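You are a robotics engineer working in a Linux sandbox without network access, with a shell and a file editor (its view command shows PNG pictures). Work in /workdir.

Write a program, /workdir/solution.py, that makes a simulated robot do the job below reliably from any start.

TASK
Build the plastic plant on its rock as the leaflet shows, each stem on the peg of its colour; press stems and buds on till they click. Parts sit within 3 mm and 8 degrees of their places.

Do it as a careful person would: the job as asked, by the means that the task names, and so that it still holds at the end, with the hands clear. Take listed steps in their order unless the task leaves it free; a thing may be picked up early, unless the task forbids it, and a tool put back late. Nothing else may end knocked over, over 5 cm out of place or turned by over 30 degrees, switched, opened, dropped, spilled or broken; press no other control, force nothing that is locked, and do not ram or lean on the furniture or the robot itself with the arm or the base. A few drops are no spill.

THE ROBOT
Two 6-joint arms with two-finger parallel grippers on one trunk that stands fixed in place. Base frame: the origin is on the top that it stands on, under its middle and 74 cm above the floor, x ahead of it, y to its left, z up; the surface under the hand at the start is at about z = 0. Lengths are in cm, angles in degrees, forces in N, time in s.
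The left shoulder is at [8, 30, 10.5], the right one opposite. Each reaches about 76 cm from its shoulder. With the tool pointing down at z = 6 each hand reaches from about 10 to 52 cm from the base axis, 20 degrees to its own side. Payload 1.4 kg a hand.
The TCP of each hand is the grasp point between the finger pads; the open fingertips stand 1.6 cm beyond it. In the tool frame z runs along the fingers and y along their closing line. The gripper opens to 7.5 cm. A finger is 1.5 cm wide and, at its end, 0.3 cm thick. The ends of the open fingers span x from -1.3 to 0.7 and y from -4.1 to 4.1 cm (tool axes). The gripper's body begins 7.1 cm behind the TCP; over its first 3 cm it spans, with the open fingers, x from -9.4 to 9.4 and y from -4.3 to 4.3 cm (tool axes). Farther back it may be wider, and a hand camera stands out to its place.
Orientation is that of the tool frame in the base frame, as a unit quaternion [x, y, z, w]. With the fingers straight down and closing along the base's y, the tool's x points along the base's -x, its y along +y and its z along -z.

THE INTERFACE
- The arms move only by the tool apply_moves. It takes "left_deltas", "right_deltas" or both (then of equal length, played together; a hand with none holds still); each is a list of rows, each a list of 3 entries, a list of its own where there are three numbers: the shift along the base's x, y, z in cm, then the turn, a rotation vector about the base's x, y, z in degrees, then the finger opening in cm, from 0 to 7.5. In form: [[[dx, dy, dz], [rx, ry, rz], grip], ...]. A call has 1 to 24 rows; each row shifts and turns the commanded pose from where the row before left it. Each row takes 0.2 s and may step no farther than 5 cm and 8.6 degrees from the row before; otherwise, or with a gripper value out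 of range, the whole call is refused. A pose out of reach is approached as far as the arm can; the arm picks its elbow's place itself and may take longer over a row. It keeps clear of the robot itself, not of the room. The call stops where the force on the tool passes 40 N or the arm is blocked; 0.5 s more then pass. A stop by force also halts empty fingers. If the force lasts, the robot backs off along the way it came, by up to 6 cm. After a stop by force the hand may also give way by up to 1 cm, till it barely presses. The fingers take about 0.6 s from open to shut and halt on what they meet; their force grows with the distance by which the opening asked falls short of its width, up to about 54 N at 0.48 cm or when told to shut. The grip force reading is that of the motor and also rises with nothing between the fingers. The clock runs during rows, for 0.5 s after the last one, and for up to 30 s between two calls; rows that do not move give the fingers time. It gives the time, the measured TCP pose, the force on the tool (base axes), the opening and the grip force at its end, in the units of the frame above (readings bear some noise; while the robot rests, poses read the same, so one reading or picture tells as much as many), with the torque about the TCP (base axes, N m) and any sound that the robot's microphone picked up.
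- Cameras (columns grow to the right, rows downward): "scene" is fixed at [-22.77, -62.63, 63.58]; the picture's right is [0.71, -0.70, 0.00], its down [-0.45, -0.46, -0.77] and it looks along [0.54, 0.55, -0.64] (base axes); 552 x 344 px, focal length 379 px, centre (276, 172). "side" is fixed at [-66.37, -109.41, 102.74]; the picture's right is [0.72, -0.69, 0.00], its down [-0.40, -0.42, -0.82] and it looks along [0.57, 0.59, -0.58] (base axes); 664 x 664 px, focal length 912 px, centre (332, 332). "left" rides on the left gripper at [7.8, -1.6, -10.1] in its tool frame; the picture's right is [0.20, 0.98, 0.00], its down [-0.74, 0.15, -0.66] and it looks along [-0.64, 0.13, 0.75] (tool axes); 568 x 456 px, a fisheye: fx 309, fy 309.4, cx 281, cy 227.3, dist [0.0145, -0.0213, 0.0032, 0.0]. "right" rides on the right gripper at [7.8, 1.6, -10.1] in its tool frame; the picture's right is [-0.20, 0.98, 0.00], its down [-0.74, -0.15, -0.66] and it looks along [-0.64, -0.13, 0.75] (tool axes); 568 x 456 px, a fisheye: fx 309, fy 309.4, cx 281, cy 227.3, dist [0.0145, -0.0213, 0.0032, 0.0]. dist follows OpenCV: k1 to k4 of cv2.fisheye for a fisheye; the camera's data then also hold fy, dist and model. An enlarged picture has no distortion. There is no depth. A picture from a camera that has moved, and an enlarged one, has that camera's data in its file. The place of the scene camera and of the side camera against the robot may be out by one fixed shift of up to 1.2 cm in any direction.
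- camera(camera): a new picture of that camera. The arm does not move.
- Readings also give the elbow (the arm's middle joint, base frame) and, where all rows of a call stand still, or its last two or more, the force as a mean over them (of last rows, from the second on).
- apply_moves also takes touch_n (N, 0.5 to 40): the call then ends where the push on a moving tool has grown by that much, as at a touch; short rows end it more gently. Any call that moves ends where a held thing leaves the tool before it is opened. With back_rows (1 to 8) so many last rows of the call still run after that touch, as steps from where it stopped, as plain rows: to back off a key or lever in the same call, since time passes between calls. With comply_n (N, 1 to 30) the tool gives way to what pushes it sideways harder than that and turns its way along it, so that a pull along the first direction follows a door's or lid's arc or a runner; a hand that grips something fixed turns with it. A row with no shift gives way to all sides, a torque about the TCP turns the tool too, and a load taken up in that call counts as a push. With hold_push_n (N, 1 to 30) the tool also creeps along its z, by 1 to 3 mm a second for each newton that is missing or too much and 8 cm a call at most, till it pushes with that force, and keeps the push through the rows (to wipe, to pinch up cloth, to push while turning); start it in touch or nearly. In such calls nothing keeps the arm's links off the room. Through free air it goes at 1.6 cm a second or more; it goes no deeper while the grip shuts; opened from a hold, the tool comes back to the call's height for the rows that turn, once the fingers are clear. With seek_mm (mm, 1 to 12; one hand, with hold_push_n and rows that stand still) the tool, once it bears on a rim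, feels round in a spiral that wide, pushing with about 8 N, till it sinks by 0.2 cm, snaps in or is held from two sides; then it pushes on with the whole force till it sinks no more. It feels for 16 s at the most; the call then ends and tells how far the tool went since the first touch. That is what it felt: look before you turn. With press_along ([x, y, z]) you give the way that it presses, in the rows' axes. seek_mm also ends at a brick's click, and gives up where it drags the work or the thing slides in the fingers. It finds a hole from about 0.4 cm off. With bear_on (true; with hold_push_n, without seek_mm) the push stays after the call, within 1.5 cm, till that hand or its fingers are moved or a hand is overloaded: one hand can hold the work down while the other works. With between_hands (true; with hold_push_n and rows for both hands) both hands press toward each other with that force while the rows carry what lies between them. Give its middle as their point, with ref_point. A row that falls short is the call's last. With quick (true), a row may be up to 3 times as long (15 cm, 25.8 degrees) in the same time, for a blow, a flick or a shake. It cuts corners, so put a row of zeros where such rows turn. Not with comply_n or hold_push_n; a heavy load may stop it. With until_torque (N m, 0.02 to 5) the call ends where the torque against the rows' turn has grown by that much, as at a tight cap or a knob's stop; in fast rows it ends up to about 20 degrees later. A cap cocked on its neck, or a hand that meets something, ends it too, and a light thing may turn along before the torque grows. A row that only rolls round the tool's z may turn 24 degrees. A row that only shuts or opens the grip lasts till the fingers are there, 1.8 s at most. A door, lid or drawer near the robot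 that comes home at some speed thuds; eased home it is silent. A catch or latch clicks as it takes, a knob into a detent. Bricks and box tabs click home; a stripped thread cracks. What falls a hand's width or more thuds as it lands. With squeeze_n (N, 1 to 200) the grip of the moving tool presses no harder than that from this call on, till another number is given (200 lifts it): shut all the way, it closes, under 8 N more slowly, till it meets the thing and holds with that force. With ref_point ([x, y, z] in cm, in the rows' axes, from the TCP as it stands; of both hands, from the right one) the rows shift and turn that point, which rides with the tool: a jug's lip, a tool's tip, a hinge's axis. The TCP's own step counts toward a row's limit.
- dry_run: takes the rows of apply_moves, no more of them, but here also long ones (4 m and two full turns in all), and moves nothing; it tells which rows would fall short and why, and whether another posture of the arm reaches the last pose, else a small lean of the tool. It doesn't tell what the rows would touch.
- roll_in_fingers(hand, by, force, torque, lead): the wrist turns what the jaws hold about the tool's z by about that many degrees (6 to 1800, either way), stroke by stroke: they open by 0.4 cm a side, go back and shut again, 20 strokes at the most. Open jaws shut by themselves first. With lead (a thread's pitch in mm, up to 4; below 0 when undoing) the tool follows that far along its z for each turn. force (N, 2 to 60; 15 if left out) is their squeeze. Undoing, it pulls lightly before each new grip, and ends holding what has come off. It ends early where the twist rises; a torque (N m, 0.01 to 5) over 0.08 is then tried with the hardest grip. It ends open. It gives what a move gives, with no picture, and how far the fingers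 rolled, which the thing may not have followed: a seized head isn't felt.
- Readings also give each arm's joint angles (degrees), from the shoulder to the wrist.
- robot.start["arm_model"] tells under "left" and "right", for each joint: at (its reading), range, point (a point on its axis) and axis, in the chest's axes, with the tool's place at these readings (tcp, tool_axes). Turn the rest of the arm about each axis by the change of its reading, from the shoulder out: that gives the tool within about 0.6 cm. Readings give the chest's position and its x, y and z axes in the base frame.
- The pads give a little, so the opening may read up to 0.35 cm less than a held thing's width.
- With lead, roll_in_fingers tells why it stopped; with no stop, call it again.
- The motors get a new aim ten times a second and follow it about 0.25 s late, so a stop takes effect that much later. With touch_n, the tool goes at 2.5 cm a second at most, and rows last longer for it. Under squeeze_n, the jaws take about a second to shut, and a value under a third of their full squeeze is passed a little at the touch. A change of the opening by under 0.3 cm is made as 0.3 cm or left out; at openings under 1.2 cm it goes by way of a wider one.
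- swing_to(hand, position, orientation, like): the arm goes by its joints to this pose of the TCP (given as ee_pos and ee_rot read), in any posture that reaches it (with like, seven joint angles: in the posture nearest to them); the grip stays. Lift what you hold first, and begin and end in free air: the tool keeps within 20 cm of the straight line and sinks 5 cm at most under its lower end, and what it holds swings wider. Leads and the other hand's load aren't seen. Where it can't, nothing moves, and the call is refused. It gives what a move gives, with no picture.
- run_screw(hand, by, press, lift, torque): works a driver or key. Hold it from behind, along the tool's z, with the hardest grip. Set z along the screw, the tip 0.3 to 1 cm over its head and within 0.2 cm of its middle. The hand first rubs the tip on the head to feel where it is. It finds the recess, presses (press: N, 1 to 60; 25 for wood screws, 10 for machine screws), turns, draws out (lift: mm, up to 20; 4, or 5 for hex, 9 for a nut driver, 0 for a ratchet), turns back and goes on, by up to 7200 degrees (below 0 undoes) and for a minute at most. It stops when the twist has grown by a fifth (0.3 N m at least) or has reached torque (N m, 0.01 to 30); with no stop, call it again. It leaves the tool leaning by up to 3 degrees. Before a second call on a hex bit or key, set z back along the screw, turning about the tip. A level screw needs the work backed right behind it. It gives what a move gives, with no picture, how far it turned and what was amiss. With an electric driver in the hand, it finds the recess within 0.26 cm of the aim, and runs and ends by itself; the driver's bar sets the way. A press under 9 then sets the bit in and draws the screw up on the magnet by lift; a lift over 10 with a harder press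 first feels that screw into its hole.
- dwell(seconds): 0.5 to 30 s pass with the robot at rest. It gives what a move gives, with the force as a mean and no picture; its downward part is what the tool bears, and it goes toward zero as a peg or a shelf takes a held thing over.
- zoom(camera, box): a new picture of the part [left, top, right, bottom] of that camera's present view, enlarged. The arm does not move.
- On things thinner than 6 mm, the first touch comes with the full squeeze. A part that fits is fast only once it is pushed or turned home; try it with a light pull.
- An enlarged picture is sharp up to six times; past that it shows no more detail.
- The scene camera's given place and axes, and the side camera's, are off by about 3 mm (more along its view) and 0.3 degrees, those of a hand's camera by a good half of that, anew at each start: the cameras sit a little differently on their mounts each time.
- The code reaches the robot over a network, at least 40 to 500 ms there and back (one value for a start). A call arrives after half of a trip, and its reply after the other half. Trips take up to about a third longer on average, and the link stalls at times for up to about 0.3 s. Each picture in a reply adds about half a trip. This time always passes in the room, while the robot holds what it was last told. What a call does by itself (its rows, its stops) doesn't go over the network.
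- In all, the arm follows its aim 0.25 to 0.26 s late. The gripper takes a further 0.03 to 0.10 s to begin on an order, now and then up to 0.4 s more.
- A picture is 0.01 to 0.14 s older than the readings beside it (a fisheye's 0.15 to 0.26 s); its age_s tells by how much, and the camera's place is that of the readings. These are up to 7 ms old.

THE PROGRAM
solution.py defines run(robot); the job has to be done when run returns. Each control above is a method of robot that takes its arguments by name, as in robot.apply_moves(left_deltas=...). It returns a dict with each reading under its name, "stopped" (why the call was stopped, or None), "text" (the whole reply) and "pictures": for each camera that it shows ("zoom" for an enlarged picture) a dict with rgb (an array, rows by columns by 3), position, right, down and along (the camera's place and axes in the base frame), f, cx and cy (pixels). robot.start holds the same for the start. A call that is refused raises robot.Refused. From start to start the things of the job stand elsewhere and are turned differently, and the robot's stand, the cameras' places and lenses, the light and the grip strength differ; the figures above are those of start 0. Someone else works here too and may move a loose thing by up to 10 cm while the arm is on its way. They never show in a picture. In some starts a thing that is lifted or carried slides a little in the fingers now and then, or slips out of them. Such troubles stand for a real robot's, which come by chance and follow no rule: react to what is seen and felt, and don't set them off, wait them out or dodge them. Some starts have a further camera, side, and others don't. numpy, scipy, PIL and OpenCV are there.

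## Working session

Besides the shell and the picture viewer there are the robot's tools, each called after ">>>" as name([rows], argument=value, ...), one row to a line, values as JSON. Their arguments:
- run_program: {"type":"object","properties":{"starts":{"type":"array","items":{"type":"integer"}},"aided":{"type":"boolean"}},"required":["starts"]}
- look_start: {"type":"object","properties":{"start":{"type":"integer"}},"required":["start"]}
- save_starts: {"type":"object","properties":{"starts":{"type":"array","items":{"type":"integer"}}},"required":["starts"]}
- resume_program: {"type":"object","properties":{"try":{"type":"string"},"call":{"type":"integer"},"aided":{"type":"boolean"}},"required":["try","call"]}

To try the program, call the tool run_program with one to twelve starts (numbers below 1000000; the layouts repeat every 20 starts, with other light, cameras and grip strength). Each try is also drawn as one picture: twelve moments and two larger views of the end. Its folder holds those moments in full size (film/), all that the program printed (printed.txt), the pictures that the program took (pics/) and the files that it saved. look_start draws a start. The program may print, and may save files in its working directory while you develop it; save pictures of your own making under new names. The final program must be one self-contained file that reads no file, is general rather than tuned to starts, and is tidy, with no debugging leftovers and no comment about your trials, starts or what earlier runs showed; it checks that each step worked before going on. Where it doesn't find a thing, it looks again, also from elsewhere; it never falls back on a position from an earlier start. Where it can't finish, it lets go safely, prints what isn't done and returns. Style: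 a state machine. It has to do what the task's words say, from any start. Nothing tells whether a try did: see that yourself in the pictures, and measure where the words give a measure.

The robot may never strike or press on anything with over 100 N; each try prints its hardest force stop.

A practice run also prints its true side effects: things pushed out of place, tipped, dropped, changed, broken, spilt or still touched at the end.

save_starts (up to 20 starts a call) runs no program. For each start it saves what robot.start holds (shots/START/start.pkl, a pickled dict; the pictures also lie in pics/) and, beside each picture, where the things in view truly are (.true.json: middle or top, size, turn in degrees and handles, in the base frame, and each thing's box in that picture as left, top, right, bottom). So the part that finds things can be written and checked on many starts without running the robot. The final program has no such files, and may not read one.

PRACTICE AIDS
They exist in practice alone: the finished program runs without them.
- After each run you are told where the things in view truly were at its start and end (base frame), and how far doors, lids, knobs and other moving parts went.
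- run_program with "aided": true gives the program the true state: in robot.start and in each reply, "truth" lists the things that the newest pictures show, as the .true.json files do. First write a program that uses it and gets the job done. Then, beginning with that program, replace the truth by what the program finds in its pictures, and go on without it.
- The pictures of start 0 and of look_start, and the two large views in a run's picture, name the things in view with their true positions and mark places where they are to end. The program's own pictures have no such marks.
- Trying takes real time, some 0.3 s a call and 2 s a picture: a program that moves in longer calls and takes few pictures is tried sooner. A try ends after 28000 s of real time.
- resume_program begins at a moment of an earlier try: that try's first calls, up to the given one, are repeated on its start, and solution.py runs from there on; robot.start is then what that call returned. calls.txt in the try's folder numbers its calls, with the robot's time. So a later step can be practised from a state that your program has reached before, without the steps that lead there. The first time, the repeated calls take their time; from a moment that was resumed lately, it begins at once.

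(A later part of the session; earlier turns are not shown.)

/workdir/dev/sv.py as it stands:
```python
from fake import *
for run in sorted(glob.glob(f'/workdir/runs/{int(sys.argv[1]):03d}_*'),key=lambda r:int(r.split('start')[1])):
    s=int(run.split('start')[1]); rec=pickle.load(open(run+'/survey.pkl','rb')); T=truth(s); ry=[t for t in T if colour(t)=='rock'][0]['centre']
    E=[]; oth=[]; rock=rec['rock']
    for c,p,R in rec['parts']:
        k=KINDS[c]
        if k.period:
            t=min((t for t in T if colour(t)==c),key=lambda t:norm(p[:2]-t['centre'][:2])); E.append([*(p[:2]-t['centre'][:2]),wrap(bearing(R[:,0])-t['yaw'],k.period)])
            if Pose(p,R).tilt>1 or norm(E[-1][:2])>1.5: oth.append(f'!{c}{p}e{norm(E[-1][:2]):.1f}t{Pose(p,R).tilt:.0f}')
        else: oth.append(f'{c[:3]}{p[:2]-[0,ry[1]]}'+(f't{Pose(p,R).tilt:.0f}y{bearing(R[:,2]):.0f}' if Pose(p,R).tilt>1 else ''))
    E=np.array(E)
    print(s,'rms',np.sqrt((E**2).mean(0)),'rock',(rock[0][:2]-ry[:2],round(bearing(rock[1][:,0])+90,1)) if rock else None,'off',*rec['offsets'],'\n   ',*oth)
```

>>> run_program(starts=[0,1,5,6,7,11,13,15])

```text
start 0: the program ran to its end; ended at 92 s after 67 calls; force stops 0; side effects: none; picture: runs/022_start0/film.png
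truly, at the start (base frame, cm): cast rock base middle [33.0, -8.0, 1.4], turned -90.0 degrees; broad green leaf ring middle [45.0, 8.8, 1.3], turned 90.0 degrees; feathery teal leaf ring middle [45.0, 16.7, 1.3], turned 113.0 degrees; feathery teal leaf ring middle [36.0, 16.7, 1.3], turned 136.0 degrees; red leaf ring middle [33.7, -32.7, 1.3], turned 159.0 degrees; small yellow leaf ring middle [33.8, -40.7, 1.3], turned -178.0 degrees; broad green leaf ring middle [36.0, 24.6, 1.3], turned 101.0 degrees; broad green leaf ring middle [36.0, 8.8, 1.3], turned 124.0 degrees; feathery teal leaf ring middle [27.0, 24.6, 1.3], turned 147.0 degrees; feathery teal leaf ring middle [27.0, 16.7, 1.3], turned 170.0 degrees; red leaf ring middle [12.4, -42.7, 0.9], turned -158.0 degrees; small yellow leaf ring middle [33.8, -24.7, 1.3], turned -144.0 degrees; broad green leaf ring middle [27.0, 8.8, 1.3], turned 112.0 degrees; red leaf ring middle [26.6, -24.6, 1.3], turned 135.0 degrees; small yellow leaf ring middle [26.7, -32.7, 1.3], turned 158.0 degrees; black plant stem middle [46.0, -40.7, 6.3], turned -90.0 degrees
truly, at the end (base frame, cm): cast rock base middle [33.0, -8.0, 1.4], turned -90.0 degrees; broad green leaf ring middle [45.0, 8.8, 1.3], turned 90.0 degrees; feathery teal leaf ring middle [45.0, 16.7, 1.3], turned 113.0 degrees; feathery teal leaf ring middle [36.0, 16.7, 1.3], turned 136.0 degrees; red leaf ring middle [33.7, -32.7, 1.3], turned 159.0 degrees; small yellow leaf ring middle [33.8, -40.7, 1.3], turned -178.0 degrees; broad green leaf ring middle [36.0, 24.6, 1.3], turned 101.0 degrees; broad green leaf ring middle [36.0, 8.8, 1.3], turned 124.0 degrees; feathery teal leaf ring middle [27.0, 24.6, 1.3], turned 147.0 degrees; feathery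 teal leaf ring middle [27.0, 16.7, 1.3], turned 170.0 degrees; red leaf ring middle [12.4, -42.7, 0.9], turned -158.0 degrees; small yellow leaf ring middle [33.8, -24.7, 1.3], turned -144.0 degrees; broad green leaf ring middle [27.0, 8.8, 1.3], turned 112.0 degrees; red leaf ring middle [26.6, -24.6, 1.3], turned 135.0 degrees; small yellow leaf ring middle [26.7, -32.7, 1.3], turned 158.0 degrees; black plant stem middle [46.0, -40.7, 6.3], turned -90.0 degrees
20 pics 46 missing []
real time 99 cpu 13

start 1: the program ran to its end; ended at 114 s after 75 calls; force stops 0; side effects: none; picture: runs/022_start1/film.png
truly, at the start (base frame, cm): cast rock base middle [33.3, -7.7, 1.4], turned -90.0 degrees; broad green leaf ring middle [45.4, 9.0, 1.3], turned 90.0 degrees; feathery teal leaf ring middle [45.4, 16.9, 1.3], turned 113.0 degrees; feathery teal leaf ring middle [36.4, 17.0, 1.3], turned 136.0 degrees; red leaf ring middle [33.8, -32.4, 1.3], turned 159.0 degrees; small yellow leaf ring middle [33.9, -40.4, 1.3], turned -178.0 degrees; broad green leaf ring middle [36.4, 24.9, 1.3], turned 101.0 degrees; broad green leaf ring middle [36.4, 9.1, 1.3], turned 124.0 degrees; feathery teal leaf ring middle [27.4, 24.9, 1.3], turned 147.0 degrees; feathery teal leaf ring middle [27.4, 17.0, 1.3], turned 170.0 degrees; red leaf ring middle [21.2, -50.6, 0.9], turned -130.0 degrees; small yellow leaf ring middle [34.0, -24.4, 1.3], turned -144.0 degrees; broad green leaf ring middle [27.4, 9.1, 1.3], turned 112.0 degrees; red leaf ring middle [26.8, -24.3, 1.3], turned 135.0 degrees; small yellow leaf ring middle [26.9, -32.4, 1.3], turned 158.0 degrees; black plant stem middle [46.1, -40.5, 6.3], turned -90.0 degrees
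truly, at the end (base frame, cm): cast rock base middle [33.3, -7.7, 1.4], turned -90.0 degrees; broad green leaf ring middle [45.4, 9.0, 1.3], turned 90.0 degrees; feathery teal leaf ring middle [45.4, 16.9, 1.3], turned 113.0 degrees; feathery teal leaf ring middle [36.4, 17.0, 1.3], turned 136.0 degrees; red leaf ring middle [33.8, -32.4, 1.3], turned 159.0 degrees; small yellow leaf ring middle [33.9, -40.4, 1.3], turned -178.0 degrees; broad green leaf ring middle [36.4, 24.9, 1.3], turned 101.0 degrees; broad green leaf ring middle [36.4, 9.1, 1.3], turned 124.0 degrees; feathery teal leaf ring middle [27.4, 24.9, 1.3], turned 147.0 degrees; feathery teal leaf ring middle [27.4, 17.0, 1.3], turned 170.0 degrees; red leaf ring middle [21.2, -50.6, 0.9], turned -130.0 degrees; small yellow leaf ring middle [34.0, -24.4, 1.3], turned -144.0 degrees; red leaf ring middle [26.8, -24.3, 1.3], turned 135.0 degrees; small yellow leaf ring middle [26.9, -32.4, 1.3], turned 158.0 degrees; black plant stem middle [46.1, -40.5, 6.3], turned -90.0 degrees; purple flower bud middle [40.2, -28.2, 2.0], turned -90.0 degrees
   >> 50.5 None ['right hand out of reach, approached as far as the arm can: row 12 (row 12: joint 4 at its end (1 is at the shoulder); short by 0.6 cm and 2.0 degrees)']
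20 pics 50 missing []
real time 115 cpu 15

start 5: the program ran to its end; ended at 91 s after 69 calls; force stops 0; side effects: none; picture: runs/022_start5/film.png
truly, at the start (base frame, cm): cast rock base middle [33.0, -8.0, 1.4], turned -90.0 degrees; broad green leaf ring middle [45.0, 8.8, 1.3], turned 90.0 degrees; feathery teal leaf ring middle [45.0, 16.7, 1.3], turned 113.0 degrees; feathery teal leaf ring middle [36.0, 16.7, 1.3], turned 136.0 degrees; red leaf ring middle [33.7, -32.7, 1.3], turned 159.0 degrees; small yellow leaf ring middle [33.8, -40.7, 1.3], turned -178.0 degrees; broad green leaf ring middle [36.0, 24.6, 1.3], turned 101.0 degrees; broad green leaf ring middle [36.0, 8.8, 1.3], turned 124.0 degrees; feathery teal leaf ring middle [27.0, 24.6, 1.3], turned 147.0 degrees; feathery teal leaf ring middle [27.0, 16.7, 1.3], turned 170.0 degrees; red leaf ring middle [11.4, -41.2, 0.9], turned 61.0 degrees; small yellow leaf ring middle [33.8, -24.7, 1.3], turned -144.0 degrees; broad green leaf ring middle [27.0, 8.8, 1.3], turned 112.0 degrees; red leaf ring middle [26.6, -24.6, 1.3], turned 135.0 degrees; small yellow leaf ring middle [26.7, -32.7, 1.3], turned 158.0 degrees; black plant stem middle [46.0, -40.7, 6.3], turned -90.0 degrees
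truly, at the end (base frame, cm): cast rock base middle [33.0, -8.0, 1.4], turned -90.0 degrees; broad green leaf ring middle [45.0, 8.8, 1.3], turned 90.0 degrees; feathery teal leaf ring middle [45.0, 16.7, 1.3], turned 113.0 degrees; feathery teal leaf ring middle [36.0, 16.7, 1.3], turned 136.0 degrees; red leaf ring middle [33.7, -32.7, 1.3], turned 159.0 degrees; small yellow leaf ring middle [33.8, -40.7, 1.3], turned -178.0 degrees; broad green leaf ring middle [36.0, 24.6, 1.3], turned 101.0 degrees; broad green leaf ring middle [36.0, 8.8, 1.3], turned 124.0 degrees; feathery teal leaf ring middle [27.0, 24.6, 1.3], turned 147.0 degrees; feathery teal leaf ring middle [27.0, 16.7, 1.3], turned 170.0 degrees; red leaf ring middle [11.4, -41.2, 0.9], turned 61.0 degrees; small yellow leaf ring middle [33.8, -24.7, 1.3], turned -144.0 degrees; broad green leaf ring middle [27.0, 8.8, 1.3], turned 112.0 degrees; red leaf ring middle [26.6, -24.6, 1.3], turned 135.0 degrees; small yellow leaf ring middle [26.7, -32.7, 1.3], turned 158.0 degrees; black plant stem middle [46.0, -40.7, 6.3], turned -90.0 degrees
20 pics 48 missing []
real time 101 cpu 14

start 6: the program ran to its end; ended at 39 s after 36 calls; force stops 0; side effects: none; picture: runs/022_start6/film.png
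truly, at the start (base frame, cm): cast rock base middle [33.0, 22.0, 1.4], turned -90.0 degrees; broad green leaf ring middle [45.0, 38.8, 1.3], turned 90.0 degrees; feathery teal leaf ring middle [45.0, 46.7, 1.3], turned 113.0 degrees; feathery teal leaf ring middle [36.0, 46.7, 1.3], turned 136.0 degrees; red leaf ring middle [33.7, -2.7, 1.3], turned 159.0 degrees; small yellow leaf ring middle [33.8, -10.7, 1.3], turned -178.0 degrees; broad green leaf ring middle [36.0, 54.6, 1.3], turned 101.0 degrees; broad green leaf ring middle [36.0, 38.8, 1.3], turned 124.0 degrees; feathery teal leaf ring middle [27.0, 54.6, 1.3], turned 147.0 degrees; feathery teal leaf ring middle [27.0, 46.7, 1.3], turned 170.0 degrees; red leaf ring middle [9.8, -12.0, 0.9], turned 20.0 degrees; small yellow leaf ring middle [33.8, 5.3, 1.3], turned -144.0 degrees; broad green leaf ring middle [27.0, 38.8, 1.3], turned 112.0 degrees; red leaf ring middle [26.6, 5.4, 1.3], turned 135.0 degrees; small yellow leaf ring middle [26.7, -2.7, 1.3], turned 158.0 degrees; black plant stem middle [46.0, -10.7, 6.3], turned -90.0 degrees
truly, at the end (base frame, cm): cast rock base middle [33.0, 22.0, 1.4], turned -90.0 degrees; broad green leaf ring middle [45.0, 38.8, 1.3], turned 90.0 degrees; feathery teal leaf ring middle [45.0, 46.7, 1.3], turned 113.0 degrees; feathery teal leaf ring middle [36.0, 46.7, 1.3], turned 136.0 degrees; red leaf ring middle [33.7, -2.7, 1.3], turned 159.0 degrees; small yellow leaf ring middle [33.8, -10.7, 1.3], turned -178.0 degrees; broad green leaf ring middle [36.0, 54.6, 1.3], turned 101.0 degrees; broad green leaf ring middle [36.0, 38.8, 1.3], turned 124.0 degrees; feathery teal leaf ring middle [27.0, 54.6, 1.3], turned 147.0 degrees; feathery teal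 leaf ring middle [27.0, 46.7, 1.3], turned 170.0 degrees; red leaf ring middle [9.8, -12.0, 0.9], turned 20.0 degrees; small yellow leaf ring middle [33.8, 5.3, 1.3], turned -144.0 degrees; broad green leaf ring middle [27.0, 38.8, 1.3], turned 112.0 degrees; red leaf ring middle [26.6, 5.4, 1.3], turned 135.0 degrees; small yellow leaf ring middle [26.7, -2.7, 1.3], turned 158.0 degrees; black plant stem middle [46.0, -10.7, 6.3], turned -90.0 degrees
   >> 33.6 None ['left hand out of reach, approached as far as the arm can: row 6 (row 6: joint 4 at its end (1 is at the shoulder); short by 0.9 cm and 3.0 degrees)']
20 pics 30 missing []
real time 53 cpu 8

start 7: the program ran to its end; ended at 109 s after 66 calls; force stops 0; side effects: none; picture: runs/022_start7/film.png
truly, at the start (base frame, cm): cast rock base middle [33.0, -3.0, 1.4], turned -90.0 degrees; broad green leaf ring middle [45.0, 13.8, 1.3], turned 90.0 degrees; feathery teal leaf ring middle [45.0, 21.7, 1.3], turned 113.0 degrees; feathery teal leaf ring middle [36.0, 21.7, 1.3], turned 136.0 degrees; red leaf ring middle [33.7, -27.7, 1.3], turned 159.0 degrees; small yellow leaf ring middle [33.8, -35.7, 1.3], turned -178.0 degrees; broad green leaf ring middle [36.0, 29.6, 1.3], turned 101.0 degrees; broad green leaf ring middle [36.0, 13.8, 1.3], turned 124.0 degrees; feathery teal leaf ring middle [27.0, 29.6, 1.3], turned 147.0 degrees; feathery teal leaf ring middle [27.0, 21.7, 1.3], turned 170.0 degrees; red leaf ring middle [26.5, -41.7, 1.0], turned -149.0 degrees; small yellow leaf ring middle [33.8, -19.7, 1.3], turned -144.0 degrees; broad green leaf ring middle [27.0, 13.8, 1.3], turned 112.0 degrees; red leaf ring middle [26.6, -19.6, 1.3], turned 135.0 degrees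; small yellow leaf ring middle [26.7, -27.7, 1.3], turned 158.0 degrees; black plant stem middle [46.0, -35.7, 6.3], turned -90.0 degrees
truly, at the end (base frame, cm): cast rock base middle [33.0, -3.0, 1.4], turned -90.0 degrees; broad green leaf ring middle [45.0, 13.8, 1.3], turned 90.0 degrees; feathery teal leaf ring middle [45.0, 21.7, 1.3], turned 113.0 degrees; feathery teal leaf ring middle [36.0, 21.7, 1.3], turned 136.0 degrees; red leaf ring middle [33.7, -27.7, 1.3], turned 159.0 degrees; small yellow leaf ring middle [33.8, -35.7, 1.3], turned -178.0 degrees; broad green leaf ring middle [36.0, 29.6, 1.3], turned 101.0 degrees; broad green leaf ring middle [36.0, 13.8, 1.3], turned 124.0 degrees; feathery teal leaf ring middle [27.0, 29.6, 1.3], turned 147.0 degrees; feathery teal leaf ring middle [27.0, 21.7, 1.3], turned 170.0 degrees; red leaf ring middle [26.5, -41.7, 1.0], turned -149.0 degrees; small yellow leaf ring middle [33.8, -19.7, 1.3], turned -144.0 degrees; broad green leaf ring middle [27.0, 13.8, 1.3], turned 112.0 degrees; red leaf ring middle [26.6, -19.6, 1.3], turned 135.0 degrees; small yellow leaf ring middle [26.7, -27.7, 1.3], turned 158.0 degrees; black plant stem middle [46.0, -35.7, 6.3], turned -90.0 degrees
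20 pics 48 missing []
real time 109 cpu 14

start 11: the program ran to its end; ended at 92 s after 60 calls; force stops 0; side effects: none; picture: runs/022_start11/film.png
truly, at the start (base frame, cm): cast rock base middle [33.0, 2.0, 1.4], turned -90.0 degrees; broad green leaf ring middle [45.0, 18.8, 1.3], turned 90.0 degrees; feathery teal leaf ring middle [45.0, 26.7, 1.3], turned 113.0 degrees; feathery teal leaf ring middle [36.0, 26.7, 1.3], turned 136.0 degrees; red leaf ring middle [33.7, -22.7, 1.3], turned 159.0 degrees; small yellow leaf ring middle [33.8, -30.7, 1.3], turned -178.0 degrees; broad green leaf ring middle [36.0, 34.6, 1.3], turned 101.0 degrees; broad green leaf ring middle [36.0, 18.8, 1.3], turned 124.0 degrees; feathery teal leaf ring middle [27.0, 34.6, 1.3], turned 147.0 degrees; feathery teal leaf ring middle [27.0, 26.7, 1.3], turned 170.0 degrees; red leaf ring middle [16.1, -38.4, 0.9], turned -49.0 degrees; small yellow leaf ring middle [33.8, -14.7, 1.3], turned -144.0 degrees; broad green leaf ring middle [27.0, 18.8, 1.3], turned 112.0 degrees; red leaf ring middle [26.6, -14.6, 1.3], turned 135.0 degrees; small yellow leaf ring middle [26.7, -22.7, 1.3], turned 158.0 degrees; black plant stem middle [46.0, -30.7, 6.3], turned -90.0 degrees
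truly, at the end (base frame, cm): cast rock base middle [33.0, 2.0, 1.4], turned -90.0 degrees; broad green leaf ring middle [45.0, 18.8, 1.3], turned 90.0 degrees; feathery teal leaf ring middle [45.0, 26.7, 1.3], turned 113.0 degrees; feathery teal leaf ring middle [36.0, 26.7, 1.3], turned 136.0 degrees; red leaf ring middle [33.7, -22.7, 1.3], turned 159.0 degrees; small yellow leaf ring middle [33.8, -30.7, 1.3], turned -178.0 degrees; broad green leaf ring middle [36.0, 34.6, 1.3], turned 101.0 degrees; broad green leaf ring middle [36.0, 18.8, 1.3], turned 124.0 degrees; feathery teal leaf ring middle [27.0, 34.6, 1.3], turned 147.0 degrees; feathery teal leaf ring middle [27.0, 26.7, 1.3], turned 170.0 degrees; red leaf ring middle [16.1, -38.4, 0.9], turned -49.0 degrees; small yellow leaf ring middle [33.8, -14.7, 1.3], turned -144.0 degrees; broad green leaf ring middle [27.0, 18.8, 1.3], turned 112.0 degrees; red leaf ring middle [26.6, -14.6, 1.3], turned 135.0 degrees; small yellow leaf ring middle [26.7, -22.7, 1.3], turned 158.0 degrees; black plant stem middle [46.0, -30.7, 6.3], turned -90.0 degrees
20 pics 43 missing []
real time 97 cpu 13

start 13: the program ran to its end; ended at 106 s after 65 calls; force stops 0; side effects: none; picture: runs/022_start13/film.png
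truly, at the start (base frame, cm): cast rock base middle [33.0, -8.0, 1.4], turned -90.0 degrees; broad green leaf ring middle [45.0, 8.8, 1.3], turned 90.0 degrees; feathery teal leaf ring middle [45.0, 16.7, 1.3], turned 113.0 degrees; feathery teal leaf ring middle [36.0, 16.7, 1.3], turned 136.0 degrees; red leaf ring middle [33.7, -32.7, 1.3], turned 159.0 degrees; small yellow leaf ring middle [33.8, -40.7, 1.3], turned -178.0 degrees; broad green leaf ring middle [36.0, 24.6, 1.3], turned 101.0 degrees; broad green leaf ring middle [36.0, 8.8, 1.3], turned 124.0 degrees; feathery teal leaf ring middle [27.0, 24.6, 1.3], turned 147.0 degrees; feathery teal leaf ring middle [27.0, 16.7, 1.3], turned 170.0 degrees; red leaf ring middle [13.9, -44.4, 0.9], turned -155.0 degrees; small yellow leaf ring middle [33.8, -24.7, 1.3], turned -144.0 degrees; broad green leaf ring middle [27.0, 8.8, 1.3], turned 112.0 degrees; red leaf ring middle [26.6, -24.6, 1.3], turned 135.0 degrees; small yellow leaf ring middle [26.7, -32.7, 1.3], turned 158.0 degrees; black plant stem middle [46.0, -40.7, 6.3], turned -90.0 degrees
truly, at the end (base frame, cm): cast rock base middle [33.0, -8.0, 1.4], turned -90.0 degrees; broad green leaf ring middle [45.0, 8.8, 1.3], turned 90.0 degrees; feathery teal leaf ring middle [45.0, 16.7, 1.3], turned 113.0 degrees; feathery teal leaf ring middle [36.0, 16.7, 1.3], turned 136.0 degrees; red leaf ring middle [33.7, -32.7, 1.3], turned 159.0 degrees; small yellow leaf ring middle [33.8, -40.7, 1.3], turned -178.0 degrees; broad green leaf ring middle [36.0, 24.6, 1.3], turned 101.0 degrees; broad green leaf ring middle [36.0, 8.8, 1.3], turned 124.0 degrees; feathery teal leaf ring middle [27.0, 24.6, 1.3], turned 147.0 degrees; feathery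 teal leaf ring middle [27.0, 16.7, 1.3], turned 170.0 degrees; red leaf ring middle [13.9, -44.4, 0.9], turned -155.0 degrees; small yellow leaf ring middle [33.8, -24.7, 1.3], turned -144.0 degrees; broad green leaf ring middle [27.0, 8.8, 1.3], turned 112.0 degrees; red leaf ring middle [26.6, -24.6, 1.3], turned 135.0 degrees; small yellow leaf ring middle [26.7, -32.7, 1.3], turned 158.0 degrees; black plant stem middle [46.0, -40.7, 6.3], turned -90.0 degrees
20 pics 44 missing []
real time 106 cpu 13

start 15: the program ran to its end; ended at 98 s after 60 calls; force stops 0; side effects: none; picture: runs/022_start15/film.png
truly, at the start (base frame, cm): cast rock base middle [33.0, 7.0, 1.4], turned -90.0 degrees; broad green leaf ring middle [45.0, 23.8, 1.3], turned 90.0 degrees; feathery teal leaf ring middle [45.0, 31.7, 1.3], turned 113.0 degrees; feathery teal leaf ring middle [36.0, 31.7, 1.3], turned 136.0 degrees; red leaf ring middle [33.7, -17.7, 1.3], turned 159.0 degrees; small yellow leaf ring middle [33.8, -25.7, 1.3], turned -178.0 degrees; broad green leaf ring middle [36.0, 39.6, 1.3], turned 101.0 degrees; broad green leaf ring middle [36.0, 23.8, 1.3], turned 124.0 degrees; feathery teal leaf ring middle [27.0, 39.6, 1.3], turned 147.0 degrees; feathery teal leaf ring middle [27.0, 31.7, 1.3], turned 170.0 degrees; red leaf ring middle [26.6, -25.7, 1.3], turned -167.0 degrees; small yellow leaf ring middle [33.8, -9.7, 1.3], turned -144.0 degrees; broad green leaf ring middle [27.0, 23.8, 1.3], turned 112.0 degrees; red leaf ring middle [26.6, -9.6, 1.3], turned 135.0 degrees; small yellow leaf ring middle [26.7, -17.7, 1.3], turned 158.0 degrees; black plant stem middle [46.0, -25.7, 6.3], turned -90.0 degrees
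truly, at the end (base frame, cm): cast rock base middle [33.0, 7.0, 1.4], turned -90.0 degrees; broad green leaf ring middle [45.0, 23.8, 1.3], turned 90.0 degrees; feathery teal leaf ring middle [45.0, 31.7, 1.3], turned 113.0 degrees; feathery teal leaf ring middle [36.0, 31.7, 1.3], turned 136.0 degrees; red leaf ring middle [33.7, -17.7, 1.3], turned 159.0 degrees; small yellow leaf ring middle [33.8, -25.7, 1.3], turned -178.0 degrees; broad green leaf ring middle [36.0, 39.6, 1.3], turned 101.0 degrees; broad green leaf ring middle [36.0, 23.8, 1.3], turned 124.0 degrees; feathery teal leaf ring middle [27.0, 39.6, 1.3], turned 147.0 degrees; feathery teal leaf ring middle [27.0, 31.7, 1.3], turned 170.0 degrees; red leaf ring middle [26.6, -25.7, 1.3], turned -167.0 degrees; small yellow leaf ring middle [33.8, -9.7, 1.3], turned -144.0 degrees; broad green leaf ring middle [27.0, 23.8, 1.3], turned 112.0 degrees; red leaf ring middle [26.6, -9.6, 1.3], turned 135.0 degrees; small yellow leaf ring middle [26.7, -17.7, 1.3], turned 158.0 degrees; black plant stem middle [46.0, -25.7, 6.3], turned -90.0 degrees
20 pics 40 missing []
real time 97 cpu 13
```

```bash
cd /workdir/dev && python3 sv.py 22
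```

```text
0 rms [0.3 0.4 0.2] rock (array([0.2, 0.4]), np.float64(0.2)) off [ 1.  -0.5  0.9 -0.6  3.1 -0.7] [-0.8  0.6  0.5  0.8 -1.2 -0.7] 
    pur[ 39.3 -21.2]t81y-40 pin[ 40.3 -28.5] ora[ 40.3 -34.4] bro[ 46.5 -16.4] whi[ 46.5 -24.5] bla[ 46.4 -32.6]
1 rms [0.6 0.6 0.6] rock (array([ 0.4, -0.6]), np.float64(0.7)) off [-0.9  2.2 -1.3  1.8  0.1  0.5] [-0.1 -3.1  2.9 -3.   0.4  3.4] 
    pur[ 41.1 -20.8] pin[ 40.7 -28.9] ora[ 40.8 -34.7] bro[ 47.1 -17. ] whi[ 47.2 -25. ] bla[ 46.7 -32.8]
5 rms [0.2 0.5 0.2] rock (array([-0.2, -0.7]), np.float64(0.0)) off [ 0.5  1.5 -0.5  0.7  0.8 -2.3] [ 0.7 -1.2  1.  -1.3  0.5 -1.8] 
    pur[ 39.7 -21.2] pin[ 39.2 -29.7]t83y-91 ora[ 39.8 -35.2] whi[ 45.8 -25.4] bro[ 46.9 -17.6] bla[ 45.9 -33.4]
6 rms [0.5 0.4 0.4] rock (array([0.3, 0.2]), np.float64(0.4)) off [ 0.1 -1.9  1.7 -2.9  0.2  3.1] [-0.2  1.4 -0.8  0.9  1.1  2.1] 
    pur[ 39.9 -21.5]t81y-45 pin[ 40.3 -27.6]t75y-43 bro[ 46.6 -16.1] whi[ 46.6 -24. ] ora[ 40.9 -33.9] bla[ 46.8 -32. ]
7 rms [0.6 0.4 0.9] rock (array([-0.2, -0. ]), np.float64(0.8)) off [ 0.4  2.1 -0.8  2.3  3.1 -0. ] [-0.6  0.7  0.4  1.4 -0.8 -2.5] 
    !teal[25.9 30.7  0.4]e1.5t0 !red[ 25.8 -42.1   0.6]e0.8t15 ora[ 39.5 -35.3] pur[ 39.9 -20.6] pin[ 41.4 -27.4]t83y76 whi[ 46.1 -24.9] bro[ 46.  -16.8] bla[ 46.1 -33. ]
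11 rms [0.5 0.4 0.3] rock (array([-0.3,  0.4]), np.float64(-0.2)) off [ 0.2 -0.6  1.  -0.4  1.4 -0.5] [-0.1  1.2 -0.3  1.4  1.1 -0.1] 
    pur[ 39.8 -20.2] pin[ 39.8 -28.4] ora[ 39.8 -34.3] whi[ 45.6 -24.4] bla[ 45.8 -32.4] bro[ 45.9 -16.3]
13 rms [0.4 0.3 0.4] rock (array([-0.2,  0.1]), np.float64(0.0)) off [ 0.1  1.4 -0.5  1.5  1.2 -1. ] [-0.2  1.2 -0.4  1.9 -0.1 -2.3] 
    pur[ 39.7 -20.3] pin[ 40.5 -26.1]t84y61 ora[ 39.6 -34.3] bro[ 45.8 -16.6] whi[ 45.8 -24.6] bla[ 45.7 -32.6]
15 rms [0.3 0.4 0.6] rock (array([-0.2,  0.6]), np.float64(0.4)) off [ 0.9 -1.1  0.3  0.   1.6 -4.8] [ 0.8  0.5  0.5 -0.1  1.1 -1.5] 
    pur[ 39.3 -24.4]t84y-73 ora[ 40.4 -34. ] pin[ 41.8 -28.6]t89y-82 bro[ 46.  -15.9] bla[ 46.4 -32.1] whi[ 46.4 -24.1]
```

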